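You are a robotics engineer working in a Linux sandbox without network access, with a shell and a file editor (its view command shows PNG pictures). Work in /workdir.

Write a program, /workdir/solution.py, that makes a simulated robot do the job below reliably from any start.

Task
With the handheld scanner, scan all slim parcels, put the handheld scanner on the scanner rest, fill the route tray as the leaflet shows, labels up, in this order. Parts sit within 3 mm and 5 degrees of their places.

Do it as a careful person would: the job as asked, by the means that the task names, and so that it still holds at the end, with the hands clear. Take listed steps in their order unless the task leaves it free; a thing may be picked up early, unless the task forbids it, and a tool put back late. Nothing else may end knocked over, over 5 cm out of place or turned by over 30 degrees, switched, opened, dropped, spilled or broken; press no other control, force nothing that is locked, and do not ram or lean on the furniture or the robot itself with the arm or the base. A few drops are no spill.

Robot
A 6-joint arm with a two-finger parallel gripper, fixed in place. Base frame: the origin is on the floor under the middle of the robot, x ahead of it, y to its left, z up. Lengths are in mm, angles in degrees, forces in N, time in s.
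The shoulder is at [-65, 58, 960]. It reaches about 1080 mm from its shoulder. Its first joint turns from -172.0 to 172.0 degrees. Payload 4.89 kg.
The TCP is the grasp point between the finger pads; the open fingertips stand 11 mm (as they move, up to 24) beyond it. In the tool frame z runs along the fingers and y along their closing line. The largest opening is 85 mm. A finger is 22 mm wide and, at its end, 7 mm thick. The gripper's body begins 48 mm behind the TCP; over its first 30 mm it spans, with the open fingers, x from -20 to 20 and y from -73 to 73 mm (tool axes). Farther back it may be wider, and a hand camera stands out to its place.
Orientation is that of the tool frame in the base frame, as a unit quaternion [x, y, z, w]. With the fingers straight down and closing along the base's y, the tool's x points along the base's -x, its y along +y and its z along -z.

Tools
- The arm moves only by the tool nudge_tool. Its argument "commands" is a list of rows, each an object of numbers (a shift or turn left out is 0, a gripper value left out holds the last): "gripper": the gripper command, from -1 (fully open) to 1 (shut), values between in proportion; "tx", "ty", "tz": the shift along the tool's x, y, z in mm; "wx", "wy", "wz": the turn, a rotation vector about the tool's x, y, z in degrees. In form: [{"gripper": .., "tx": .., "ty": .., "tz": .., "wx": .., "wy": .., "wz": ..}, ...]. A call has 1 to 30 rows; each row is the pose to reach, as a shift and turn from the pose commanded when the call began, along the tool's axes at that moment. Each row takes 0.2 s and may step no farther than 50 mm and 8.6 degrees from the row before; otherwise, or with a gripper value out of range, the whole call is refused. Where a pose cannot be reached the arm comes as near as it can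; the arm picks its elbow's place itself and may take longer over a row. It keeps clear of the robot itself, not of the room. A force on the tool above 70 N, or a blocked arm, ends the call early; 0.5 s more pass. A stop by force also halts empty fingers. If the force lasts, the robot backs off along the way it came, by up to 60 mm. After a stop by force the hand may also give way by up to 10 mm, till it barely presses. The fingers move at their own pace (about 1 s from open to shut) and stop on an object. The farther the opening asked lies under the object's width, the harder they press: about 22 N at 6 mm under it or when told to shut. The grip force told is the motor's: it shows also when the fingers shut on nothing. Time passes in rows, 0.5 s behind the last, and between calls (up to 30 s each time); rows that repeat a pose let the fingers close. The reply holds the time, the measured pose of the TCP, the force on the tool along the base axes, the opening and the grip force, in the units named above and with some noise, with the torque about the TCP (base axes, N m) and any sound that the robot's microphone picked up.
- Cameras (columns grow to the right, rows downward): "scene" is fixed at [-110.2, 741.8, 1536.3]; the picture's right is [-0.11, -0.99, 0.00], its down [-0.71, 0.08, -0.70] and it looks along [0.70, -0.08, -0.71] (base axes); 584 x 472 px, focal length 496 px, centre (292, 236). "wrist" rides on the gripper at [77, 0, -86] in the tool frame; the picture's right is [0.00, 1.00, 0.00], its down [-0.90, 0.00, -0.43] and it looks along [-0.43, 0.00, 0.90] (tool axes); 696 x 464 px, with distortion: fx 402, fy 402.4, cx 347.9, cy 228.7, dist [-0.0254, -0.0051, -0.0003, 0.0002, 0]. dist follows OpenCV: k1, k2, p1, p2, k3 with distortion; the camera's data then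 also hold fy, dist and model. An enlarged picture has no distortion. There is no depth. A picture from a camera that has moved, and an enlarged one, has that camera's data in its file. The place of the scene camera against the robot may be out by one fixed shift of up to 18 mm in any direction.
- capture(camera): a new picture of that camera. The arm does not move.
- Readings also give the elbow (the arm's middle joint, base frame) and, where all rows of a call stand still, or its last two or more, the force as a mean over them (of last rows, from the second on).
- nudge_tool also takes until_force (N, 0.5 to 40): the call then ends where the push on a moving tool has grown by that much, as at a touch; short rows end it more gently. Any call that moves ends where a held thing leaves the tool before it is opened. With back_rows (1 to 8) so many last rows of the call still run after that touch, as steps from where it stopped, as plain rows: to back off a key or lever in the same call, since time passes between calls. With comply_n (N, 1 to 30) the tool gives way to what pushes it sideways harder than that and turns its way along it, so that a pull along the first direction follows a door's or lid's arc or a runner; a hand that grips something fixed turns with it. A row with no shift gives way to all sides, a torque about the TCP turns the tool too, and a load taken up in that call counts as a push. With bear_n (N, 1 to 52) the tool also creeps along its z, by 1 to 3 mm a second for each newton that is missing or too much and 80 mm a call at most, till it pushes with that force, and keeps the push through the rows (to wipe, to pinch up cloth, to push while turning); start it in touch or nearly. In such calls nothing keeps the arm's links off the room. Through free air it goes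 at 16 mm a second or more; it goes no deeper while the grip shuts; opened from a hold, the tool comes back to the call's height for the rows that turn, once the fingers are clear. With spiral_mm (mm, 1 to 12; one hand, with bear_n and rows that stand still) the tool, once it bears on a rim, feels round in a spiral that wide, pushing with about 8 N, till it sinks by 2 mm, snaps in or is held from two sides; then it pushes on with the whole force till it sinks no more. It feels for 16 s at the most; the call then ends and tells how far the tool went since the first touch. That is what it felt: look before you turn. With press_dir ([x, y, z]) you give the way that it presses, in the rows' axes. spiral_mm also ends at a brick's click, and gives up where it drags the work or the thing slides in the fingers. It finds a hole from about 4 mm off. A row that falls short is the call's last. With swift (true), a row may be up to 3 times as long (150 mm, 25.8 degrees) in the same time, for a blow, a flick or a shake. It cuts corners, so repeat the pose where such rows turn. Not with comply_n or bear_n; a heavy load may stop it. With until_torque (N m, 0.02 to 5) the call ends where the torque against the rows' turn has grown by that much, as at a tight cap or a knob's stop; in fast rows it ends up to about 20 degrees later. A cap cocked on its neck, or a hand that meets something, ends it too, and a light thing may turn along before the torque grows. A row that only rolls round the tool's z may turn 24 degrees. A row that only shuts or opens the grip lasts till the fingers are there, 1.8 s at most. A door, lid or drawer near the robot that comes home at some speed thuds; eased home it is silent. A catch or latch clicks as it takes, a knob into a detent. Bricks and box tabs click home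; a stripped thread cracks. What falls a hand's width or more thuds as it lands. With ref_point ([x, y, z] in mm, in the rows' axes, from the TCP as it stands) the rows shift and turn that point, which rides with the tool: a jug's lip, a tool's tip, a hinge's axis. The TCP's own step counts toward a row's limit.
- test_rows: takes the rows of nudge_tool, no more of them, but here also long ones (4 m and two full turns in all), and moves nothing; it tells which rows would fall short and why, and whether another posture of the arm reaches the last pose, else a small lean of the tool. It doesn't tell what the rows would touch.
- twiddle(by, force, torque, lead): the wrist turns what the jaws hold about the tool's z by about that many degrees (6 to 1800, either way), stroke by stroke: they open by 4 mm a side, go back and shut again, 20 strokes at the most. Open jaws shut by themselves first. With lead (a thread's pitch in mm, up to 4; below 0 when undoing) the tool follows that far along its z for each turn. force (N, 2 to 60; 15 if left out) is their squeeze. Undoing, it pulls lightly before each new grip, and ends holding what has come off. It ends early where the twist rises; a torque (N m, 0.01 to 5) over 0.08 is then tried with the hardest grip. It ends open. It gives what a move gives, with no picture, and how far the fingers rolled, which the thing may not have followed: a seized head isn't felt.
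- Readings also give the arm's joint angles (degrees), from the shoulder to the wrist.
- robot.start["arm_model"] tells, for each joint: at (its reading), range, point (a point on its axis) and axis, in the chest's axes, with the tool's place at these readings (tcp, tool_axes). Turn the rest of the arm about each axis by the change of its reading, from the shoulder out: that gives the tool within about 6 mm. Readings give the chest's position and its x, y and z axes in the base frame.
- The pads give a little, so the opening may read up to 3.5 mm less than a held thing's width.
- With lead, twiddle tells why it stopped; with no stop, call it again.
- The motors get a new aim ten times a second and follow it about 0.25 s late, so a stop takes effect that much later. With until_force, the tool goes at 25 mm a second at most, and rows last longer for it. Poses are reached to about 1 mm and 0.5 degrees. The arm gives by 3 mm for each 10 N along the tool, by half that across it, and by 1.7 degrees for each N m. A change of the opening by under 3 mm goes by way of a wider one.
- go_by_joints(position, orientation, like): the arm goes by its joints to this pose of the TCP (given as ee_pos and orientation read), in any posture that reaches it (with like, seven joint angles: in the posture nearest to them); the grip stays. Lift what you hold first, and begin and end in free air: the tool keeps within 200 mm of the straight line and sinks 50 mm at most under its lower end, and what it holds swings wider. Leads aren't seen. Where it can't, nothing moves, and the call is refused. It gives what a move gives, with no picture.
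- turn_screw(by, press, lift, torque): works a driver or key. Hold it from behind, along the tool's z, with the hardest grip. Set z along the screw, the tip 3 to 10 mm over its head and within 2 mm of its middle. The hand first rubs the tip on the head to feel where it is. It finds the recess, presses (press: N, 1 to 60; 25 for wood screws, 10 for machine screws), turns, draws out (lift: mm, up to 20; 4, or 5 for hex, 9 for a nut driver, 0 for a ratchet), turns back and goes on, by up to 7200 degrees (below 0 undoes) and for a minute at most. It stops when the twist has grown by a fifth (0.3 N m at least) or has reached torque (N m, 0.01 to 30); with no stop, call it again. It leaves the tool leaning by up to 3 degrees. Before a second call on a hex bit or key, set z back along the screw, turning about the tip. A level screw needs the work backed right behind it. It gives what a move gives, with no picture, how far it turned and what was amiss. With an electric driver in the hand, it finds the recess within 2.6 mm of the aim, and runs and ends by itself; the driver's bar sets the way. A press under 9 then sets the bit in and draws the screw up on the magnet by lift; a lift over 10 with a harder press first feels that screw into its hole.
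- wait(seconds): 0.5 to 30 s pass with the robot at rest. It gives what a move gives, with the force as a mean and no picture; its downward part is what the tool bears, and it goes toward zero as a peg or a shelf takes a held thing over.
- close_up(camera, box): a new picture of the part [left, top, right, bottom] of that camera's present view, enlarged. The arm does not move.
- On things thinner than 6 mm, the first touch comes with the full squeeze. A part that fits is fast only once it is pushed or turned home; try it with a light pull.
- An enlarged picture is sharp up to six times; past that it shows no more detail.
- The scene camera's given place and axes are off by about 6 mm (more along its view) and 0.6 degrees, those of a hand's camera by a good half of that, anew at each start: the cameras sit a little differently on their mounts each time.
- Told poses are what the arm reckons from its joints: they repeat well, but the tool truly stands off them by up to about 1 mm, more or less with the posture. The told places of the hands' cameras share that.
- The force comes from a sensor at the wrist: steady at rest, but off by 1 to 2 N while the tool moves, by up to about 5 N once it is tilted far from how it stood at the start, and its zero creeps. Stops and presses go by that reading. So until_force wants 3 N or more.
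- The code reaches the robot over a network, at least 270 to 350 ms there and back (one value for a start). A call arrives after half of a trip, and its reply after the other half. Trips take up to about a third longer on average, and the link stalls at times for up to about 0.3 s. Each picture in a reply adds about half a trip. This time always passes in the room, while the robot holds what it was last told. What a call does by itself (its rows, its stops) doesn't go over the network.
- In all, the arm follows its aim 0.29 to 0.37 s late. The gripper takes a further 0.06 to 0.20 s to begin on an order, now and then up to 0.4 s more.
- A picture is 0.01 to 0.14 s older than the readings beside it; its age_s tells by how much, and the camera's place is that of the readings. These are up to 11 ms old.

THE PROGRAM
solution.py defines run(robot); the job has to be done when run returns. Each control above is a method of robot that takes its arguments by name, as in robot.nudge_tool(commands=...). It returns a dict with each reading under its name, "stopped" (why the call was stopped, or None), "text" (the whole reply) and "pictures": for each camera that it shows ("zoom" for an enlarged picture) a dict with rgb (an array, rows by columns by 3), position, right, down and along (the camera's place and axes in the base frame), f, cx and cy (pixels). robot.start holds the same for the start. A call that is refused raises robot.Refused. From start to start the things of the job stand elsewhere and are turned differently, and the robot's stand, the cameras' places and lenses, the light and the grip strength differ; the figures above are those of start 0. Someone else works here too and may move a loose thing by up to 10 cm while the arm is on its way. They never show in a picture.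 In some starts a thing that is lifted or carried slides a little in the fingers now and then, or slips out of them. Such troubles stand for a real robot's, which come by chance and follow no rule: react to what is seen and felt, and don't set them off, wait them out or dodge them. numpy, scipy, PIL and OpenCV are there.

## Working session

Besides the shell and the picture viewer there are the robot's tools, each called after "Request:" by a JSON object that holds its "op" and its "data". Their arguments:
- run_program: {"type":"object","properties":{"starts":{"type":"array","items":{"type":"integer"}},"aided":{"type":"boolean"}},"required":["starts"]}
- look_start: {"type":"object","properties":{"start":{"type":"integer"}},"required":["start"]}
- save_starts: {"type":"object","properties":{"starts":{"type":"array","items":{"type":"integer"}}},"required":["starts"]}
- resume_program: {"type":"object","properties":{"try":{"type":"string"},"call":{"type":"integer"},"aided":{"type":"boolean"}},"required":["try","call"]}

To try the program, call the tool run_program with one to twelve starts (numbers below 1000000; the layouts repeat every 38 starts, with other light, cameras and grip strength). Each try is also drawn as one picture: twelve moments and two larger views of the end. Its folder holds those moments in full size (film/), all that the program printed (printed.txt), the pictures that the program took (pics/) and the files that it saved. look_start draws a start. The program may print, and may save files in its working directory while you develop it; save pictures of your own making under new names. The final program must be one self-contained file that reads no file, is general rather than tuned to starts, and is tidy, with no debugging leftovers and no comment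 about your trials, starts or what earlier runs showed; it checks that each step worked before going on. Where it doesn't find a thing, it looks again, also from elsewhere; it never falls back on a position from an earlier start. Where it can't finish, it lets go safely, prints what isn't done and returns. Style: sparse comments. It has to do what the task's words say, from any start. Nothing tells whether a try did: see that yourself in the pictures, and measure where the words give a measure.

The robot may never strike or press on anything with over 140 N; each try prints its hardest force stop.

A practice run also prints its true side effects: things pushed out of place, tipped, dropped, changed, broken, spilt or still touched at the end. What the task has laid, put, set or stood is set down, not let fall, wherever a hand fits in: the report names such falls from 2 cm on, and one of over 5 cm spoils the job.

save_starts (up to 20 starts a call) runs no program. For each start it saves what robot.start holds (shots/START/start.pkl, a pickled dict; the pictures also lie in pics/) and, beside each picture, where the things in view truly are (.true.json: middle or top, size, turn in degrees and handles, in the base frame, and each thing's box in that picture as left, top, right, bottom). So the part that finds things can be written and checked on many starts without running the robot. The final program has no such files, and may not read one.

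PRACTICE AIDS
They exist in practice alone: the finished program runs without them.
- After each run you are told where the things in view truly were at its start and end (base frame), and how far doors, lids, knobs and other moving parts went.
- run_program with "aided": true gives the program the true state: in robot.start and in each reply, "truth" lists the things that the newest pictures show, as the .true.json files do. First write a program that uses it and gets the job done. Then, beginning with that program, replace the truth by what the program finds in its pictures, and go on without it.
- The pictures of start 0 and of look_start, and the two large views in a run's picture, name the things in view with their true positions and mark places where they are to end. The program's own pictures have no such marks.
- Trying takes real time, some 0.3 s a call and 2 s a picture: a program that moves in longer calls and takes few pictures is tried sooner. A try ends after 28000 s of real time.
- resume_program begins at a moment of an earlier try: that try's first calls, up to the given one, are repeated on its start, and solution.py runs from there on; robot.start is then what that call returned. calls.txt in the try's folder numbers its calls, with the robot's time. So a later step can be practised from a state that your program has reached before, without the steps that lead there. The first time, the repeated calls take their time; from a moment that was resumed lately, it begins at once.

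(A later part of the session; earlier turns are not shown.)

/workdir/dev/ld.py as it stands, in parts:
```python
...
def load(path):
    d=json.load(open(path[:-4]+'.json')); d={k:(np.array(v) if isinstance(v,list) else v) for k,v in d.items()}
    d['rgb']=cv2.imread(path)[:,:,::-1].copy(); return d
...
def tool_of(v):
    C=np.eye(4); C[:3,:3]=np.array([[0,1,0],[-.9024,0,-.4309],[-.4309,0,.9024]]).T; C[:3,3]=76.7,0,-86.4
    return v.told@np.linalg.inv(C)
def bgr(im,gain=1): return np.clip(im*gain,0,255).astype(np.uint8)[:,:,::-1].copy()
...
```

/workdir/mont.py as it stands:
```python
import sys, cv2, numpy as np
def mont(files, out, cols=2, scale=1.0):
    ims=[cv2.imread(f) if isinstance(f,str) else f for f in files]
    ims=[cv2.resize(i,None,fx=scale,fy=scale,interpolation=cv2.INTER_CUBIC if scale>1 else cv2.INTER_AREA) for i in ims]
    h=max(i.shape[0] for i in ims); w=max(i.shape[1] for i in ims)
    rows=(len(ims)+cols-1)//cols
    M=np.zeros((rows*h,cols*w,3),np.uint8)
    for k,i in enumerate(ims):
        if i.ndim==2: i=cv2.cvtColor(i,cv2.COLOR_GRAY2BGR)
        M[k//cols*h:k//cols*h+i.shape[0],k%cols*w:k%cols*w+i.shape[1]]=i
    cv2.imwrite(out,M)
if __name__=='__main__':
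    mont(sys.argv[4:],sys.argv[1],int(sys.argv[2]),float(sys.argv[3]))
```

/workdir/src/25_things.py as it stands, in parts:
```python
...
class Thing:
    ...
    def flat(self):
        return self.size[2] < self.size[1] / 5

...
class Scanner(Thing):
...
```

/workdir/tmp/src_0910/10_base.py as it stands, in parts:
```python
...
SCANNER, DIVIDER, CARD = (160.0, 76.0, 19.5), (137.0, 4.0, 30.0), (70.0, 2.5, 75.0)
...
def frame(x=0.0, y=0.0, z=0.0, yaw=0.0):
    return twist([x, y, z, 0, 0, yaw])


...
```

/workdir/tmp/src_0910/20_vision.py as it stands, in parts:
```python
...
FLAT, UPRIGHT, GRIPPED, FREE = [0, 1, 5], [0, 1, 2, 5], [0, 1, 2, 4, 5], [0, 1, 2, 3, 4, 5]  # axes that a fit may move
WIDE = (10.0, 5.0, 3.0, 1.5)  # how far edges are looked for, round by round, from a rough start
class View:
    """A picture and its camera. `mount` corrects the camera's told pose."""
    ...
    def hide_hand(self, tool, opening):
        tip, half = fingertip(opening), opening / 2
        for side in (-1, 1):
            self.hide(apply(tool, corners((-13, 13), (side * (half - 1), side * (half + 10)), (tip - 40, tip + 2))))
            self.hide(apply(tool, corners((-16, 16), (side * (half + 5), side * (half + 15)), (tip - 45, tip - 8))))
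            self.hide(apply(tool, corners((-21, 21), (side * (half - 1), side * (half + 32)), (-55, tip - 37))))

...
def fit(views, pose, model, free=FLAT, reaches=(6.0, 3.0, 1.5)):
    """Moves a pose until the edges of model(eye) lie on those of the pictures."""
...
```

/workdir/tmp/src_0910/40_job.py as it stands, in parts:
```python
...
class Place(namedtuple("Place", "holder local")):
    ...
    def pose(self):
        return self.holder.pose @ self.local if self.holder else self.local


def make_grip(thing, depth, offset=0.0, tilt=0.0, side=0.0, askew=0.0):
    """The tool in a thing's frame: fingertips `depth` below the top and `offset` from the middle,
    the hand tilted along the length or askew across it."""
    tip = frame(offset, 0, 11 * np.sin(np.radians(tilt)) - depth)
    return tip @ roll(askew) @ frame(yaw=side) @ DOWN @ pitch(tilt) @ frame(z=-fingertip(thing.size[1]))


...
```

Request:
{"op": "run_program", "data": {"starts": [30,31,32,33,34,35,36,37,66,67]}}

```text
start 30: the program ran to its end; ended at 981 s after 472 calls; force stops 0; side effects: none; picture: runs/051_start30/film.png
truly, at the start (base frame, mm): handheld scanner middle [921.0, 38.0, 820.0], turned -45.0 degrees; scanner rest top [921.0, 38.0, 810.0], turned -45.0 degrees; slim parcel middle [386.0, 567.0, 783.0], turned -46.0 degrees; slim parcel middle [414.0, 794.0, 780.0], turned -51.0 degrees; slim parcel middle [450.0, 623.0, 785.0], turned 129.0 degrees; slim parcel middle [285.0, 681.0, 781.0], turned -52.0 degrees; slim parcel middle [515.0, 680.0, 782.0], turned -47.0 degrees; slim parcel middle [350.0, 737.0, 784.0], turned 134.0 degrees; white divider middle [770.0, 99.0, 774.0], turned -45.0 degrees; white divider middle [798.0, 127.0, 774.0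], turned -45.0 degrees; white divider middle [826.0, 156.0, 774.0], turned -45.0 degrees; white divider middle [854.0, 184.0, 774.0], turned -45.0 degrees; orange route card middle [882.0, 213.0, 796.0], turned -45.0 degrees; front scan key middle [880.0, -4.0, 829.0], slid to -0.0 (shut 0.0, open 1.0)
truly, at the end (base frame, mm): handheld scanner middle [923.0, 41.0, 820.0], turned -46.0 degrees; scanner rest top [923.0, 41.0, 810.0], turned -45.0 degrees; slim parcel middle [635.0, 542.0, 785.0], turned -49.0 degrees; slim parcel middle [579.0, 492.0, 782.0], turned -49.0 degrees; slim parcel middle [521.0, 440.0, 787.0], turned -49.0 degrees; slim parcel middle [730.0, 434.0, 783.0], turned -49.0 degrees; slim parcel middle [674.0, 384.0, 784.0], turned -49.0 degrees; slim parcel middle [616.0, 334.0, 786.0], turned -49.0 degrees; white divider middle [607.0, 517.0, 771.0], turned -49.0 degrees; white divider middle [550.0, 467.0, 771.0], turned -49.0 degrees; white divider middle [702.0, 409.0, 771.0], turned -48.0 degrees; white divider middle [644.0, 359.0, 771.0], turned -49.0 degrees; orange route card middle [718.0, 519.0, 800.0], turned -49.0 degrees; front scan key middle [881.0, -1.0, 829.0], slid to -0.0 (shut 0.0, open 1.0); left scan key middle [906.0, 76.0, 820.0], slid to -0.0 (shut 0.0, open 1.0); wooden parts stand middle [872.0, 117.0, 780.0], turned -45.0 degrees
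truly, parts that move: front scan key slides from 0 (shut) to 1 (open) mm: -0 at the start, -0 to -0 on the way, -0 at the end; left scan key slides from 0 (shut) to 1 (open) mm: -0 at the start, -0 to 1.3 on the way, -0 at the end; right scan key slides from 0 (shut) to 1 (open) mm: -0 at the start, -0 to 1.3 on the way, -0 at the end; scanner power key slides from 0 (shut) to 1 (open) mm: -0 at the start, -0 to -0 on the way, -0 at the end
route card: the fingers did not get round it

start 31: the program ran to its end; ended at 1210 s after 590 calls; force stops 0; side effects: none; picture: runs/051_start31/film.png
truly, at the start (base frame, mm): handheld scanner middle [963.0, 41.0, 820.0], turned -50.0 degrees; scanner rest top [963.0, 41.0, 810.0], turned -50.0 degrees; slim parcel middle [492.0, 531.0, 783.0], turned -46.0 degrees; slim parcel middle [520.0, 759.0, 780.0], turned -51.0 degrees; slim parcel middle [556.0, 588.0, 785.0], turned 129.0 degrees; slim parcel middle [391.0, 645.0, 781.0], turned -52.0 degrees; slim parcel middle [621.0, 645.0, 782.0], turned -47.0 degrees; slim parcel middle [456.0, 702.0, 784.0], turned 134.0 degrees; white divider middle [819.0, 117.0, 774.0], turned -50.0 degrees; white divider middle [850.0, 142.0, 774.0], turned -50.0 degrees; white divider middle [880.0, 168.0, 774.0], turned -50.0 degrees; white divider middle [911.0, 193.0, 774.0], turned -50.0 degrees; orange route card middle [942.0, 219.0, 796.0], turned -50.0 degrees; blue route tray middle [736.0, 406.0, 768.0], turned -49.0 degrees; front scan key middle [918.0, 3.0, 829.0], slid to -0.0 (shut 0.0, open 1.0)
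truly, at the end (base frame, mm): handheld scanner middle [963.0, 42.0, 820.0], turned -50.0 degrees; scanner rest top [963.0, 41.0, 810.0], turned -50.0 degrees; slim parcel middle [742.0, 506.0, 785.0], turned -49.0 degrees; slim parcel middle [685.0, 456.0, 782.0], turned -49.0 degrees; slim parcel middle [626.0, 406.0, 787.0], turned -49.0 degrees; slim parcel middle [836.0, 398.0, 783.0], turned -49.0 degrees; slim parcel middle [779.0, 348.0, 784.0], turned -49.0 degrees; slim parcel middle [722.0, 298.0, 786.0], turned -49.0 degrees; white divider middle [713.0, 481.0, 771.0], turned -49.0 degrees; white divider middle [656.0, 431.0, 771.0], turned -49.0 degrees; white divider middle [808.0, 373.0, 771.0], turned 131.0 degrees; white divider middle [750.0, 324.0, 771.0], turned -48.0 degrees; orange route card middle [823.0, 484.0, 800.0], turned -48.0 degrees; front scan key middle [918.0, 4.0, 829.0], slid to -0.0 (shut 0.0, open 1.0); left scan key middle [948.0, 78.0, 820.0], slid to -0.0 (shut 0.0, open 1.0); wooden parts stand middle [918.0, 121.0, 780.0], turned -50.0 degrees
truly, parts that move: front scan key slides from 0 (shut) to 1 (open) mm: -0 at the start, -0 to -0 on the way, -0 at the end; left scan key slides from 0 (shut) to 1 (open) mm: -0 at the start, -0 to 1.3 on the way, -0 at the end; right scan key slides from 0 (shut) to 1 (open) mm: -0 at the start, -0 to 1.3 on the way, -0 at the end; scanner power key slides from 0 (shut) to 1 (open) mm: -0 at the start, -0 to -0 on the way, -0 at the end
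scanner: the arm stopped short (stopped in row 21: the held thing left the tool; the commanded pose is now the measured one)
divider 2: the arm stopped short (stopped in row 7: the held thing left the tool; the commanded pose is now the measured one)
divider 3: the arm stopped short (stopped in row 10: the held thing left the tool; the commanded pose is now the measured one)
route card: the arm stopped short (stopped in row 13: the held thing left the tool; the commanded pose is now the measured one)
route card: no grip is within reach
route card: the arm stopped short (stopped in row 13: the held thing left the tool; the commanded pose is now the measured one)

start 32: the program ran to its end; ended at 1038 s after 507 calls; force stops 0; side effects: none; picture: runs/051_start32/film.png
truly, at the start (base frame, mm): handheld scanner middle [918.0, 140.0, 820.0], turned -56.0 degrees; scanner rest top [918.0, 141.0, 810.0], turned -56.0 degrees; slim parcel middle [456.0, 637.0, 783.0], turned -46.0 degrees; slim parcel middle [485.0, 865.0, 780.0], turned -51.0 degrees; slim parcel middle [521.0, 694.0, 785.0], turned 129.0 degrees; slim parcel middle [356.0, 751.0, 781.0], turned -52.0 degrees; slim parcel middle [585.0, 751.0, 782.0], turned -47.0 degrees; slim parcel middle [420.0, 808.0, 784.0], turned 134.0 degrees; white divider middle [783.0, 231.0, 774.0], turned -56.0 degrees; white divider middle [816.0, 253.0, 774.0], turned -56.0 degrees; white divider middle [849.0, 275.0, 774.0], turned -56.0 degrees; white divider middle [883.0, 297.0, 774.0], turned -56.0 degrees; orange route card middle [916.0, 319.0, 796.0], turned -56.0 degrees; grey inbound tray middle [471.0, 751.0, 756.0], turned -49.0 degrees; blue route tray middle [700.0, 512.0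, 768.0], turned -49.0 degrees
truly, at the end (base frame, mm): handheld scanner middle [919.0, 141.0, 820.0], turned -56.0 degrees; scanner rest top [919.0, 141.0, 810.0], turned -57.0 degrees; slim parcel middle [707.0, 613.0, 785.0], turned -49.0 degrees; slim parcel middle [650.0, 563.0, 782.0], turned 132.0 degrees; slim parcel middle [593.0, 512.0, 787.0], turned -49.0 degrees; slim parcel middle [802.0, 506.0, 783.0], turned -48.0 degrees; slim parcel middle [744.0, 455.0, 784.0], turned -48.0 degrees; slim parcel middle [688.0, 404.0, 786.0], turned -49.0 degrees; white divider middle [678.0, 588.0, 771.0], turned -49.0 degrees; white divider middle [620.0, 538.0, 771.0], turned -49.0 degrees; white divider middle [772.0, 480.0, 771.0], turned -49.0 degrees; white divider middle [716.0, 430.0, 771.0], turned -49.0 degrees; orange route card middle [786.0, 587.0, 799.0], turned -49.0 degrees; front scan key middle [870.0, 108.0, 829.0], slid to -0.0 (shut 0.0, open 1.0); left scan key middle [908.0, 178.0, 820.0], slid to -0.0 (shut 0.0, open 1.0); wooden parts stand middle [884.0, 225.0, 780.0], turned -57.0 degrees
truly, parts that move: front scan key slides from 0 (shut) to 1 (open) mm: -0 at the start, -0 to -0 on the way, -0 at the end; left scan key slides from 0 (shut) to 1 (open) mm: -0 at the start, -0 to 1.3 on the way, -0 at the end; right scan key slides from 0 (shut) to 1 (open) mm: -0 at the start, -0 to 1.3 on the way, -0 at the end; scanner power key slides from 0 (shut) to 1 (open) mm: -0 at the start, -0 to -0 on the way, -0 at the end
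divider 2: the arm stopped short (stopped in row 7: the held thing left the tool; the commanded pose is now the measured one)

start 33: the program ran to its end; ended at 950 s after 462 calls; force stops 0; side effects: none; picture: runs/051_start33/film.png
truly, at the start (base frame, mm): handheld scanner middle [901.0, 25.0, 820.0], turned -52.0 degrees; scanner rest top [901.0, 25.0, 810.0], turned -52.0 degrees; slim parcel middle [394.0, 561.0, 783.0], turned 138.0 degrees; slim parcel middle [415.0, 794.0, 780.0], turned -51.0 degrees; slim parcel middle [450.0, 623.0, 785.0], turned 129.0 degrees; slim parcel middle [285.0, 681.0, 781.0], turned -52.0 degrees; slim parcel middle [515.0, 680.0, 782.0], turned -47.0 degrees; slim parcel middle [350.0, 737.0, 784.0], turned 134.0 degrees; white divider middle [760.0, 105.0, 774.0], turned -52.0 degrees; white divider middle [791.0, 130.0, 774.0], turned -52.0 degrees; white divider middle [823.0, 154.0, 774.0], turned -52.0 degrees; white divider middle [855.0, 179.0, 774.0], turned -52.0 degrees; orange route card middle [886.0, 203.0, 796.0], turned -52.0 degrees; grey inbound tray middle [400.0, 680.0, 756.0], turned -49.0 degrees
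truly, at the end (base frame, mm): handheld scanner middle [902.0, 25.0, 820.0], turned -52.0 degrees; scanner rest top [901.0, 25.0, 810.0], turned -52.0 degrees; slim parcel middle [635.0, 543.0, 785.0], turned -49.0 degrees; slim parcel middle [577.0, 492.0, 782.0], turned -49.0 degrees; slim parcel middle [521.0, 442.0, 787.0], turned -49.0 degrees; slim parcel middle [731.0, 434.0, 783.0], turned -48.0 degrees; slim parcel middle [673.0, 384.0, 784.0], turned -49.0 degrees; slim parcel middle [616.0, 334.0, 786.0], turned -49.0 degrees; white divider middle [702.0, 409.0, 771.0], turned -49.0 degrees; white divider middle [646.0, 358.0, 771.0], turned -49.0 degrees; orange route card middle [716.0, 517.0, 800.0], turned -49.0 degrees; front scan key middle [855.0, -11.0, 829.0], slid to -0.0 (shut 0.0, open 1.0); left scan key middle [889.0, 62.0, 820.0], slid to -0.0 (shut 0.0, open 1.0); wooden parts stand middle [860.0, 107.0, 780.0], turned -52.0 degrees; big parcel middle [1058.0, 297.0, 988.0], turned -21.0 degrees; square parcel middle [1039.0, 298.0, 839.0], turned -15.0 degrees
truly, parts that move: front scan key slides from 0 (shut) to 1 (open) mm: -0 at the start, -0 to -0 on the way, -0 at the end; left scan key slides from 0 (shut) to 1 (open) mm: -0 at the start, -0 to 1.2 on the way, -0 at the end; right scan key slides from 0 (shut) to 1 (open) mm: -0 at the start, -0 to 1.2 on the way, -0 at the end; scanner power key slides from 0 (shut) to 1 (open) mm: -0 at the start, -0 to -0 on the way, -0 at the end

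start 34: the program ran to its end; ended at 1137 s after 553 calls; force stops 0; side effects: none; picture: runs/051_start34/film.png
truly, at the start (base frame, mm): handheld scanner middle [919.0, 81.0, 820.0], turned -50.0 degrees; scanner rest top [920.0, 81.0, 810.0], turned -50.0 degrees; slim parcel middle [456.0, 567.0, 783.0], turned -46.0 degrees; slim parcel middle [485.0, 794.0, 780.0], turned -51.0 degrees; slim parcel middle [521.0, 623.0, 785.0], turned 129.0 degrees; slim parcel middle [356.0, 681.0, 781.0], turned -52.0 degrees; slim parcel middle [585.0, 680.0, 782.0], turned -47.0 degrees; slim parcel middle [420.0, 738.0, 784.0], turned 134.0 degrees; white divider middle [775.0, 156.0, 774.0], turned -50.0 degrees; white divider middle [806.0, 182.0, 774.0], turned -50.0 degrees; white divider middle [837.0, 207.0, 774.0], turned -50.0 degrees; white divider middle [867.0, 233.0, 774.0], turned -50.0 degrees; orange route card middle [898.0, 258.0, 796.0], turned -50.0 degrees; front scan key middle [874.0, 43.0, 829.0], slid to -0.0 (shut 0.0, open 1.0)
truly, at the end (base frame, mm): handheld scanner middle [920.0, 81.0, 820.0], turned -50.0 degrees; scanner rest top [920.0, 81.0, 810.0], turned -50.0 degrees; slim parcel middle [706.0, 543.0, 785.0], turned -49.0 degrees; slim parcel middle [649.0, 493.0, 782.0], turned -49.0 degrees; slim parcel middle [592.0, 443.0, 787.0], turned -49.0 degrees; slim parcel middle [801.0, 436.0, 783.0], turned -48.0 degrees; slim parcel middle [745.0, 385.0, 784.0], turned -49.0 degrees; slim parcel middle [687.0, 335.0, 786.0], turned -49.0 degrees; white divider middle [677.0, 518.0, 771.0], turned -48.0 degrees; white divider middle [621.0, 468.0, 771.0], turned -49.0 degrees; white divider middle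 [772.0, 410.0, 771.0], turned -49.0 degrees; white divider middle [715.0, 359.0, 771.0], turned -48.0 degrees; orange route card middle [787.0, 518.0, 799.0], turned -48.0 degrees; front scan key middle [875.0, 43.0, 829.0], slid to -0.0 (shut 0.0, open 1.0); left scan key middle [905.0, 117.0, 820.0], slid to -0.0 (shut 0.0, open 1.0); wooden parts stand middle [875.0, 161.0, 780.0], turned -50.0 degrees
truly, parts that move: front scan key slides from 0 (shut) to 1 (open) mm: -0 at the start, -0 to -0 on the way, -0 at the end; left scan key slides from 0 (shut) to 1 (open) mm: -0 at the start, -0 to 1.3 on the way, -0 at the end; right scan key slides from 0 (shut) to 1 (open) mm: -0 at the start, -0 to 1.3 on the way, -0 at the end; scanner power key slides from 0 (shut) to 1 (open) mm: -0 at the start, -0 to -0 on the way, -0 at the end
scanner: the arm stopped short (stopped in row 7: the held thing left the tool; the commanded pose is now the measured one)
scanner: the arm stopped short (stopped in row 6: the held thing left the tool; the commanded pose is now the measured one)
divider 2: the arm stopped short (stopped in row 16: the held thing left the tool; the commanded pose is now the measured one)

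start 35: the program ran to its end; ended at 982 s after 500 calls; force stops 0; side effects: none; picture: runs/051_start35/film.png
truly, at the start (base frame, mm): handheld scanner middle [911.0, 82.0, 820.0], turned -47.0 degrees; scanner rest top [911.0, 82.0, 810.0], turned -47.0 degrees; slim parcel middle [418.0, 598.0, 783.0], turned -45.0 degrees; slim parcel middle [445.0, 826.0, 780.0], turned -50.0 degrees; slim parcel middle [482.0, 655.0, 785.0], turned 130.0 degrees; slim parcel middle [317.0, 711.0, 781.0], turned -51.0 degrees; slim parcel middle [546.0, 713.0, 782.0], turned -46.0 degrees; slim parcel middle [381.0, 768.0, 784.0], turned 135.0 degrees; white divider middle [762.0, 149.0, 774.0], turned -47.0 degrees; white divider middle [792.0, 176.0, 774.0], turned -47.0 degrees; white divider middle [821.0, 204.0, 774.0], turned -47.0 degrees; white divider middle [850.0, 231.0, 774.0], turned -47.0 degrees; orange route card middle [879.0, 258.0, 796.0], turned -47.0 degrees; front scan key middle [868.0, 42.0, 829.0], slid to -0.0 (shut 0.0, open 1.0); left scan key middle [894.0, 117.0, 820.0], slid to -0.0 (shut 0.0, open 1.0); wooden parts stand middle [862.0, 160.0, 780.0], turned -47.0 degrees
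truly, at the end (base frame, mm): handheld scanner middle [911.0, 83.0, 820.0], turned -47.0 degrees; scanner rest top [911.0, 82.0, 810.0], turned -47.0 degrees; slim parcel middle [671.0, 578.0, 785.0], turned -49.0 degrees; slim parcel middle [614.0, 527.0, 782.0], turned -49.0 degrees; slim parcel middle [557.0, 478.0, 787.0], turned -49.0 degrees; slim parcel middle [767.0, 470.0, 783.0], turned -49.0 degrees; slim parcel middle [710.0, 420.0, 784.0], turned -49.0 degrees; slim parcel middle [652.0, 369.0, 786.0], turned -48.0 degrees; white divider middle [642.0, 552.0, 771.0], turned -49.0 degrees; white divider middle [585.0, 502.0, 771.0], turned -49.0 degrees; white divider middle [738.0, 444.0, 771.0], turned -48.0 degrees; white divider middle [681.0, 394.0, 771.0], turned -49.0 degrees; orange route card middle [754.0, 553.0, 800.0], turned -49.0 degrees; front scan key middle [868.0, 42.0, 829.0], slid to -0.0 (shut 0.0, open 1.0); left scan key middle [894.0, 118.0, 820.0], slid to -0.0 (shut 0.0, open 1.0); wooden parts stand middle [862.0, 160.0, 780.0], turned -47.0 degrees
truly, parts that move: front scan key slides from 0 (shut) to 1 (open) mm: -0 at the start, -0 to -0 on the way, -0 at the end; left scan key slides from 0 (shut) to 1 (open) mm: -0 at the start, -0 to 1.2 on the way, -0 at the end; right scan key slides from 0 (shut) to 1 (open) mm: -0 at the start, -0 to 1.2 on the way, -0 at the end; scanner power key slides from 0 (shut) to 1 (open) mm: -0 at the start, -0 to -0 on the way, -0 at the end
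scanner: the arm stopped short (stopped in row 6: the held thing left the tool; the commanded pose is now the measured one)
divider 3: the arm stopped short (stopped in row 7: the held thing left the tool; the commanded pose is now the measured one)

start 36: the program ran to its end; ended at 927 s after 456 calls; force stops 0; side effects: none; picture: runs/051_start36/film.png
truly, at the start (base frame, mm): handheld scanner middle [938.0, 30.0, 820.0], turned -45.0 degrees; scanner rest top [938.0, 30.0, 810.0], turned -45.0 degrees; slim parcel middle [456.0, 496.0, 783.0], turned -46.0 degrees; slim parcel middle [485.0, 723.0, 780.0], turned -51.0 degrees; slim parcel middle [521.0, 552.0, 785.0], turned 129.0 degrees; slim parcel middle [356.0, 610.0, 781.0], turned -52.0 degrees; slim parcel middle [586.0, 609.0, 782.0], turned -47.0 degrees; slim parcel middle [421.0, 667.0, 784.0], turned 134.0 degrees; white divider middle [787.0, 90.0, 774.0], turned -45.0 degrees; white divider middle [815.0, 119.0, 774.0], turned -45.0 degrees; white divider middle [843.0, 147.0, 774.0], turned -45.0 degrees; white divider middle [871.0, 176.0, 774.0], turned -45.0 degrees; orange route card middle [899.0, 204.0, 796.0], turned -45.0 degrees; front scan key middle [897.0, -12.0, 829.0], slid to -0.0 (shut 0.0, open 1.0)
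truly, at the end (base frame, mm): handheld scanner middle [939.0, 29.0, 820.0], turned -44.0 degrees; scanner rest top [938.0, 30.0, 810.0], turned -45.0 degrees; slim parcel middle [707.0, 472.0, 785.0], turned -49.0 degrees; slim parcel middle [649.0, 422.0, 782.0], turned -49.0 degrees; slim parcel middle [593.0, 372.0, 787.0], turned -49.0 degrees; slim parcel middle [802.0, 364.0, 783.0], turned -48.0 degrees; slim parcel middle [745.0, 313.0, 784.0], turned -48.0 degrees; slim parcel middle [688.0, 263.0, 786.0], turned -48.0 degrees; white divider middle [678.0, 446.0, 771.0], turned -49.0 degrees; white divider middle [621.0, 396.0, 771.0], turned -49.0 degrees; white divider middle [773.0, 339.0, 771.0], turned -49.0 degrees; white divider middle [716.0, 287.0, 771.0], turned -49.0 degrees; orange route card middle [788.0, 446.0, 799.0], turned -48.0 degrees; front scan key middle [897.0, -13.0, 829.0], slid to -0.0 (shut 0.0, open 1.0); left scan key middle [920.0, 64.0, 820.0], slid to -0.0 (shut 0.0, open 1.0); wooden parts stand middle [886.0, 106.0, 780.0], turned -45.0 degrees
truly, parts that move: front scan key slides from 0 (shut) to 1 (open) mm: -0 at the start, -0 to -0 on the way, -0 at the end; left scan key slides from 0 (shut) to 1 (open) mm: -0 at the start, -0 to 1.2 on the way, -0 at the end; right scan key slides from 0 (shut) to 1 (open) mm: -0 at the start, -0 to 1.2 on the way, -0 at the end; scanner power key slides from 0 (shut) to 1 (open) mm: -0 at the start, -0 to -0 on the way, -0 at the end

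start 37: the program ran to its end; ended at 1032 s after 527 calls; force stops 0; side effects: none; picture: runs/051_start37/film.png
truly, at the start (base frame, mm): handheld scanner middle [841.0, 9.0, 820.0], turned -51.0 degrees; scanner rest top [841.0, 10.0, 810.0], turned -51.0 degrees; slim parcel middle [350.0, 531.0, 783.0], turned -46.0 degrees; slim parcel middle [379.0, 759.0, 780.0], turned -51.0 degrees; slim parcel middle [415.0, 588.0, 785.0], turned 129.0 degrees; slim parcel middle [250.0, 645.0, 781.0], turned -52.0 degrees; slim parcel middle [479.0, 645.0, 782.0], turned -47.0 degrees; slim parcel middle [314.0, 702.0, 784.0], turned 134.0 degrees; white divider middle [697.0, 85.0, 774.0], turned -51.0 degrees; white divider middle [728.0, 111.0, 774.0], turned -51.0 degrees; white divider middle [759.0, 136.0, 774.0], turned -51.0 degrees; white divider middle [790.0, 162.0, 774.0], turned -51.0 degrees; orange route card middle [821.0, 187.0, 796.0], turned -51.0 degrees; grey inbound tray middle [365.0, 645.0, 756.0], turned -49.0 degrees; blue route tray middle [594.0, 406.0, 768.0], turned -49.0 degrees
truly, at the end (base frame, mm): handheld scanner middle [841.0, 10.0, 820.0], turned -50.0 degrees; scanner rest top [841.0, 10.0, 810.0], turned -50.0 degrees; slim parcel middle [600.0, 506.0, 785.0], turned -49.0 degrees; slim parcel middle [543.0, 456.0, 782.0], turned -49.0 degrees; slim parcel middle [486.0, 406.0, 787.0], turned -49.0 degrees; slim parcel middle [695.0, 399.0, 783.0], turned -49.0 degrees; slim parcel middle [638.0, 348.0, 784.0], turned -49.0 degrees; slim parcel middle [580.0, 298.0, 786.0], turned -48.0 degrees; white divider middle [571.0, 482.0, 771.0], turned -49.0 degrees; white divider middle [514.0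, 432.0, 771.0], turned -49.0 degrees; white divider middle [666.0, 374.0, 771.0], turned -49.0 degrees; white divider middle [609.0, 323.0, 771.0], turned -49.0 degrees; orange route card middle [683.0, 483.0, 799.0], turned -49.0 degrees; front scan key middle [795.0, -28.0, 829.0], slid to -0.0 (shut 0.0, open 1.0); left scan key middle [826.0, 46.0, 820.0], slid to -0.0 (shut 0.0, open 1.0); wooden parts stand middle [797.0, 90.0, 780.0], turned -50.0 degrees
truly, parts that move: front scan key slides from 0 (shut) to 1 (open) mm: -0 at the start, -0 to -0 on the way, -0 at the end; left scan key slides from 0 (shut) to 1 (open) mm: -0 at the start, -0 to 1.3 on the way, -0 at the end; right scan key slides from 0 (shut) to 1 (open) mm: -0 at the start, -0 to 1.3 on the way, -0 at the end; scanner power key slides from 0 (shut) to 1 (open) mm: -0 at the start, -0 to -0 on the way, -0 at the end
scanner: the arm stopped short (stopped in row 6: the held thing left the tool; the commanded pose is now the measured one)
scanner: it met something on the way down
divider 1: the arm stopped short (stopped in row 17: the held thing left the tool; the commanded pose is now the measured one)

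start 66: the program ran to its end; ended at 1136 s after 555 calls; force stops 0; side effects: none; picture: runs/051_start66/film.png
truly, at the start (base frame, mm): handheld scanner middle [925.0, 153.0, 820.0], turned -50.0 degrees; scanner rest top [925.0, 153.0, 810.0], turned -50.0 degrees; slim parcel middle [456.0, 637.0, 783.0], turned -46.0 degrees; slim parcel middle [485.0, 865.0, 780.0], turned -51.0 degrees; slim parcel middle [521.0, 694.0, 785.0], turned 129.0 degrees; slim parcel middle [356.0, 751.0, 781.0], turned -52.0 degrees; slim parcel middle [585.0, 751.0, 782.0], turned -47.0 degrees; slim parcel middle [420.0, 808.0, 784.0], turned 134.0 degrees; white divider middle [781.0, 228.0, 774.0], turned -50.0 degrees; white divider middle [811.0, 254.0, 774.0], turned -50.0 degrees; white divider middle [842.0, 280.0, 774.0], turned -50.0 degrees; white divider middle [873.0, 305.0, 774.0], turned -50.0 degrees; orange route card middle [904.0, 331.0, 796.0], turned -50.0 degrees; front scan key middle [880.0, 115.0, 829.0], slid to -0.0 (shut 0.0, open 1.0); left scan key middle [910.0, 189.0, 820.0], slid to -0.0 (shut 0.0, open 1.0)
truly, at the end (base frame, mm): handheld scanner middle [927.0, 154.0, 820.0], turned -51.0 degrees; scanner rest top [925.0, 154.0, 810.0], turned -50.0 degrees; slim parcel middle [707.0, 614.0, 785.0], turned -48.0 degrees; slim parcel middle [649.0, 563.0, 782.0], turned -48.0 degrees; slim parcel middle [592.0, 512.0, 787.0], turned -49.0 degrees; slim parcel middle [801.0, 506.0, 783.0], turned -49.0 degrees; slim parcel middle [744.0, 455.0, 784.0], turned -49.0 degrees; slim parcel middle [687.0, 404.0, 786.0], turned -48.0 degrees; white divider middle [677.0, 588.0, 771.0], turned -49.0 degrees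; white divider middle [620.0, 538.0, 771.0], turned -49.0 degrees; white divider middle [772.0, 480.0, 771.0], turned -49.0 degrees; white divider middle [716.0, 430.0, 771.0], turned -49.0 degrees; orange route card middle [786.0, 587.0, 799.0], turned -49.0 degrees; front scan key middle [881.0, 116.0, 829.0], slid to -0.0 (shut 0.0, open 1.0); left scan key middle [912.0, 190.0, 820.0], slid to -0.0 (shut 0.0, open 1.0); wooden parts stand middle [881.0, 234.0, 780.0], turned -50.0 degrees
truly, parts that move: front scan key slides from 0 (shut) to 1 (open) mm: -0 at the start, -0 to -0 on the way, -0 at the end; left scan key slides from 0 (shut) to 1 (open) mm: -0 at the start, -0 to 1.2 on the way, -0 at the end; right scan key slides from 0 (shut) to 1 (open) mm: -0 at the start, -0 to 1.2 on the way, -0 at the end; scanner power key slides from 0 (shut) to 1 (open) mm: -0 at the start, -0 to -0 on the way, -0 at the end
scanner: the arm stopped short (stopped in row 6: the held thing left the tool; the commanded pose is now the measured one)
divider 2: the arm stopped short (stopped in row 7: the held thing left the tool; the commanded pose is now the measured one)

start 67: the program ran to its end; ended at 1129 s after 549 calls; force stops 0; side effects: none; picture: runs/051_start67/film.png
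truly, at the start (base frame, mm): handheld scanner middle [870.0, 27.0, 820.0], turned -45.0 degrees; scanner rest top [870.0, 27.0, 810.0], turned -45.0 degrees; slim parcel middle [346.0, 529.0, 783.0], turned -44.0 degrees; slim parcel middle [371.0, 742.0, 780.0], turned 127.0 degrees; slim parcel middle [409.0, 587.0, 785.0], turned 131.0 degrees; slim parcel middle [243.0, 641.0, 781.0], turned -50.0 degrees; slim parcel middle [472.0, 645.0, 782.0], turned -45.0 degrees; slim parcel middle [306.0, 699.0, 784.0], turned 136.0 degrees; white divider middle [719.0, 89.0, 774.0], turned -45.0 degrees; white divider middle [747.0, 117.0, 774.0], turned -45.0 degrees; white divider middle [775.0, 145.0, 774.0], turned -45.0 degrees; white divider middle [804.0, 174.0, 774.0], turned -45.0 degrees; orange route card middle [832.0, 202.0, 796.0], turned -45.0 degrees; front scan key middle [828.0, -15.0, 829.0], slid to -0.0 (shut 0.0, open 1.0); left scan key middle [852.0, 62.0, 820.0], slid to -0.0 (shut 0.0, open 1.0); wooden parts stand middle [818.0, 103.0, 780.0], turned -45.0 degrees
truly, at the end (base frame, mm): handheld scanner middle [871.0, 30.0, 820.0], turned -46.0 degrees; scanner rest top [871.0, 29.0, 810.0], turned -46.0 degrees; slim parcel middle [601.0, 507.0, 785.0], turned -49.0 degrees; slim parcel middle [544.0, 457.0, 782.0], turned -48.0 degrees; slim parcel middle [486.0, 407.0, 787.0], turned -48.0 degrees; slim parcel middle [696.0, 399.0, 783.0], turned -49.0 degrees; slim parcel middle [640.0, 348.0, 784.0], turned -49.0 degrees; slim parcel middle [582.0, 298.0, 786.0], turned -49.0 degrees; white divider middle [571.0, 482.0, 771.0], turned -49.0 degrees; white divider middle [515.0, 431.0, 771.0], turned -49.0 degrees; white divider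 middle [667.0, 374.0, 771.0], turned -49.0 degrees; white divider middle [609.0, 324.0, 771.0], turned -49.0 degrees; orange route card middle [682.0, 482.0, 799.0], turned -49.0 degrees; front scan key middle [829.0, -12.0, 829.0], slid to -0.0 (shut 0.0, open 1.0); left scan key middle [853.0, 65.0, 820.0], slid to -0.0 (shut 0.0, open 1.0); wooden parts stand middle [821.0, 106.0, 780.0], turned -46.0 degrees
truly, parts that move: front scan key slides from 0 (shut) to 1 (open) mm: -0 at the start, -0 to -0 on the way, -0 at the end; left scan key slides from 0 (shut) to 1 (open) mm: -0 at the start, -0 to 1.2 on the way, -0 at the end; right scan key slides from 0 (shut) to 1 (open) mm: -0 at the start, -0 to 1.2 on the way, -0 at the end; scanner power key slides from 0 (shut) to 1 (open) mm: -0 at the start, -0 to -0 on the way, -0 at the end
scanner: the arm stopped short (stopped in row 6: the held thing left the tool; the commanded pose is now the measured one)
route card: it met something on the way down
```

```bash
cd /workdir && cp solution.py tmp/sol_051.py && cp -r src tmp/src_051 && cat dev/check.py | head -40; ls runs/051_start33 runs/051_start33/film; python3 dev/check.py 'runs/051_*' 2>&1 | tail -30; cat tmp/rd.py | head -40
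```

```text
# summary of a batch from logs: hitches and seat errors
import glob,re,sys,numpy as np
for D in sorted(glob.glob('/workdir/runs/'+sys.argv[1])):
    L=open(D+'/log.txt').read().split('\n'); last={}; low=[]
    for l in L:
        m=re.search(r'sits: (.*?) (True|False) \[(.*?)\]',l)
        if m: last[m[1]]=(m[2],np.array(m[3].split(),float))
        m=re.search(r'\[(\d+)\] track (.*?) (ok|FAIL) d=.* share=(\S+) n=(\d+)',l)
        if m and (m[3]=='FAIL' or float(m[4])<.6): low.append(f'{m[1]}:{m[2].replace("parcel ","")}{"!" if m[3]=="FAIL" else ""}={m[4]}')
    reads=[l.split('aim_at: ')[1] for l in L if 'aim_at' in l]
    print(D.split('/')[-1],'parts',len(last),'bad',[k for k,v in last.items() if v[0]!='True'],'reads',sum(r.split(' -> ')[0]==r.split(' -> ')[1] for r in reads),'/',len(reads),'max xy %.1f'%max([np.hypot(*v[1][:2]) for k,v in last.items() if 'parcel' in k] or [0]))
    print('    ',' '.join(low[:14]))
runs/051_start33:
calls.txt
film
film.png
pics
printed.txt
solution.py

runs/051_start33/film:
00_0s.png
01_33s.png
02_78s.png
03_121s.png
04_171s.png
05_240s.png
06_298s.png
07_419s.png
08_582s.png
09_721s.png
10_846s.png
11_950s.png
import sys,re; sys.path.insert(0,'/workdir/dev')
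from ld import *
import os
def bands():
    if os.path.exists('/workdir/tmp/bands.pkl'): return pickle.load(open('/workdir/tmp/bands.pkl','rb'))
    out=[]
    held=np.linalg.inv(make_grip(Scanner('s',SCANNER),17,18.5,35,180))
    for D in sorted(glob.glob('/workdir/runs/04[239]_*')+glob.glob('/workdir/runs/050_*')):
        R=D.split('/')[-1]
        fs=sorted(glob.glob(D+'/pics/*wrist.png'),key=lambda f:int(f.split('/')[-1].split('_')[0]))
        for f in fs[5:110]:
            d=json.load(open(f[:-4]+'.json')); d['rgb']=np.zeros((4,4,3)); T=tool_of(View(d)); S=T@held
            if T[2,3]>905 and -.85<S[2,0]<-.6 and abs(S[2,1])<.05:
                v=View(load(f)); v.hide_hand(T,76); s=Scanner('s',SCANNER)
                r=fit([v],S,s.edges,FREE,WIDE)
                if r.share<.7: continue
                s.pose=S; ok=s.track(v,[r.pose],GRIPPED)
                band,_=v.flat(s.pose@frame(-3,14,0,-90),14.5,7,0.225)
                out.append((R,f.split('/')[-1][:3],band[::-1].copy()))
    pickle.dump(out,open('/workdir/tmp/bands.pkl','wb')); return out
B=bands()
def scores(band):
    text = cv2.GaussianBlur(band[..., 0], (0, 0), 1.5)
    def score(code):
        letters = cv2.GaussianBlur(lettering(code), (0, 0), 2.0)
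        return max(cv2.matchTemplate(text, cv2.resize(letters, None, fx=size, fy=size), cv2.TM_CCOEFF_NORMED).max() for size in (0.94, 0.97, 1.0, 1.03, 1.06))
    return {c:float(score(c)) for c in PARCELS}
if __name__=='__main__':
    by={}
    for R,n,b in B:
        s=scores(b); o=sorted(s,key=s.get,reverse=True); by.setdefault(o[0],[]).append((round(s[o[0]],2),round(s[o[1]],2),R[-3:]))
    for k,v in by.items(): print(k,len(v),'low',sorted(v)[:10],'max2nd',max(x[1] for x in v),'min margin',round(min(x[0]-x[1] for x in v),2))
    rows=[]
    for c in PARCELS:
        b=[b for R,n,b in B if R=='050_start27' and max(scores(b),key=scores(b).get)==c][0]
        L=lettering(c); t=np.zeros(b.shape,np.float32); t[12:12+L.shape[0],8:8+L.shape[1]]=L[...,None]
        rows.append(np.hstack([bgr(b),bgr(t)]))
    b=[b for R,n,b in B if R=='050_start28'][1]; rows.append(np.hstack([bgr(b),bgr(b)]))
    cv2.imwrite('/workdir/tmp/v.png',cv2.resize(np.vstack(rows),None,fx=2.5,fy=2.5))
```

View /workdir/runs/051_start33/film.png

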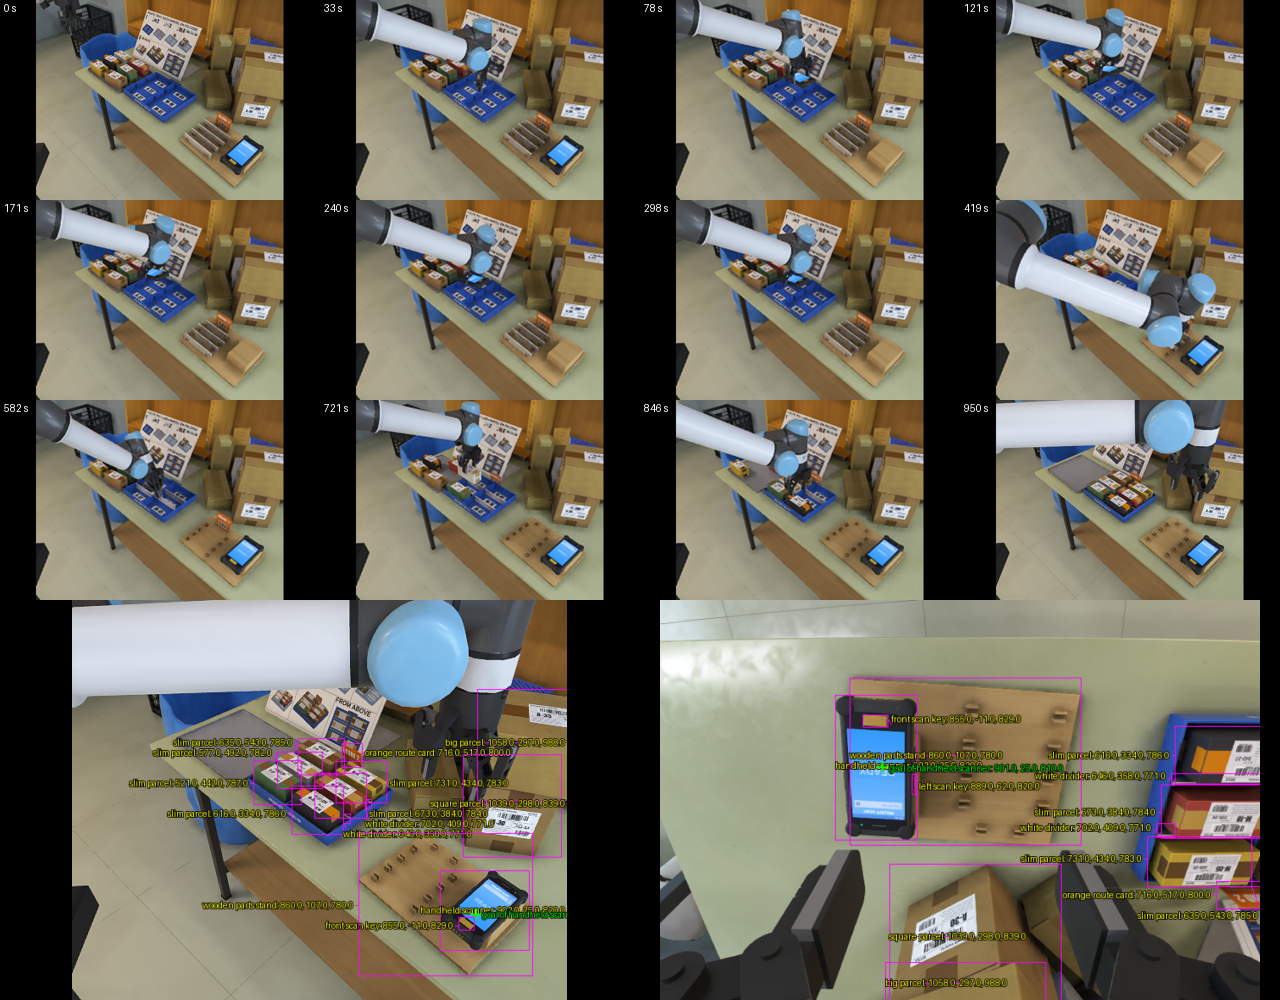

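```bash
cd /workdir && cat dev/ld.py && cat > tmp/fin.py <<'EOF'
import sys,re; sys.path.insert(0,'/workdir/dev')
from ld import *
held=np.linalg.inv(make_grip(Scanner('s',SCANNER),17,18.5,35,180))
rows=[];tops=[]
for D in sorted(glob.glob('/workdir/runs/'+sys.argv[1])):
    fs=sorted(glob.glob(D+'/pics/*wrist.png'),key=lambda f:int(f.split('/')[-1].split('_')[0]))
    tiles=[]
    for f in fs[5:140]:
        d=json.load(open(f[:-4]+'.json')); d['rgb']=np.zeros((4,4,3)); T=tool_of(View(d)); S=T@held
        if -.85<S[2,0]<-.6 and abs(S[2,1])<.05 and T[2,3]>880:
            v=View(load(f)); v.hide_hand(T,76); s=Scanner('s',SCANNER)
            r=fit([v],S,s.edges,FREE,WIDE)
            if r.share<.7: continue
            band,_=v.flat(r.pose@frame(12,0,0,-90),30,32,0.5)
            tiles.append(bgr(band[::-1]))
    tiles=tiles[-7:]
    while len(tiles)<7: tiles.append(np.zeros_like(tiles[0]))
    row=np.ascontiguousarray(np.hstack(tiles)).astype(np.uint8); cv2.putText(row,D.split('start')[-1],(760,70),0,1,(0,255,255),2); rows.append(row)
    tops.append(cv2.resize(cv2.imread(fs[-2]),None,fx=.75,fy=.75))
cv2.imwrite('/workdir/tmp/v.png',np.vstack(rows))
while len(tops)%3: tops.append(np.zeros_like(tops[0]))
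cv2.imwrite('/workdir/tmp/v2.png',np.vstack([np.hstack(tops[i:i+3]) for i in range(0,len(tops),3)]))
EOF
python3 tmp/fin.py '051_*'
```

```text
import json, glob, pickle, sys, time
sys.path.insert(0,'/workdir')
from mont import mont
for _f in sorted(glob.glob('/workdir/src/*.py')): exec(open(_f).read())
np.set_printoptions(precision=2,suppress=True,linewidth=200)
def load(path):
    d=json.load(open(path[:-4]+'.json')); d={k:(np.array(v) if isinstance(v,list) else v) for k,v in d.items()}
    d['rgb']=cv2.imread(path)[:,:,::-1].copy(); return d
def xyz(T): return np.r_[T[:3,3],yaw_of(T)]
def tool_of(v):
    C=np.eye(4); C[:3,:3]=np.array([[0,1,0],[-.9024,0,-.4309],[-.4309,0,.9024]]).T; C[:3,3]=76.7,0,-86.4
    return v.told@np.linalg.inv(C)
def bgr(im,gain=1): return np.clip(im*gain,0,255).astype(np.uint8)[:,:,::-1].copy()
def overlay(v,items,s=1):
    im=bgr(v.rgb); im[v.clear==0]//=2
    im=cv2.resize(im,None,fx=s,fy=s,interpolation=cv2.INTER_CUBIC)
    for T,model in items:
        for u in (v.project(apply(T,model(between(T,v.pose)[:3,3]).points))+.5)*s-.5:
            cv2.circle(im,(int(round(u[0])),int(round(u[1]))),1 if s>1 else 0,(0,0,255),-1)
    return im
def truths(s): return json.load(open(f'/workdir/shots/{s}/pics/000_scene.true.json'))['things']
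def pic(run,call):
    "the picture file taken by a call"
    D=rdir(run)
    caps=[int(l.split()[0]) for l in open(D+'/calls.txt') if 'capture' in l or 'close_up' in l]
    fs=sorted(f for f in glob.glob(D+'/pics/*.png') if not f.split('/')[-1].startswith('000'))
    fs.sort(key=lambda f:int(f.split('/')[-1].split('_')[0]))
    return fs[caps.index(call)]
def mount_of(run):
    import re
    l=[l for l in open(rdir(run)+'/log.txt') if 'calibrate_camera' in l][0]
    return twist([float(x) for x in re.findall(r': \[(.*?)\]',l)[0].split()])
def view_of(run,call,w=None):
    v=View(load(pic(run,call)),mount_of(run))
    if w is not None: v.hide_hand(tool_of(v),w)
    return v
def marks(v,pose,model,reach=1.5,s=1,gain=1):
    e=model(between(pose,v.pose)[:3,3]); seen,found,px,ac=find_edges(v,pose,e,reach)
    u=v.project(apply(pose,e.points)); r=np.abs(((u-px)*ac).sum(1))
    im=bgr(v.rgb,gain); im[v.clear==0]=im[v.clear==0]*0.6; im=cv2.resize(im,None,fx=s,fy=s,interpolation=cv2.INTER_CUBIC)
    for a,se,fo,rr in zip(u,seen,found,r):
        if se: cv2.circle(im,tuple(np.round((a+.5)*s-.5).astype(int)),1,(0,255,0) if fo and rr<.8 else (0,255,255) if fo else (0,0,255),-1)
    return im
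def rdir(run): return f'/workdir/runs/{run}' if isinstance(run,str) else glob.glob(f'/workdir/runs/{run:03d}_*')[0]
```

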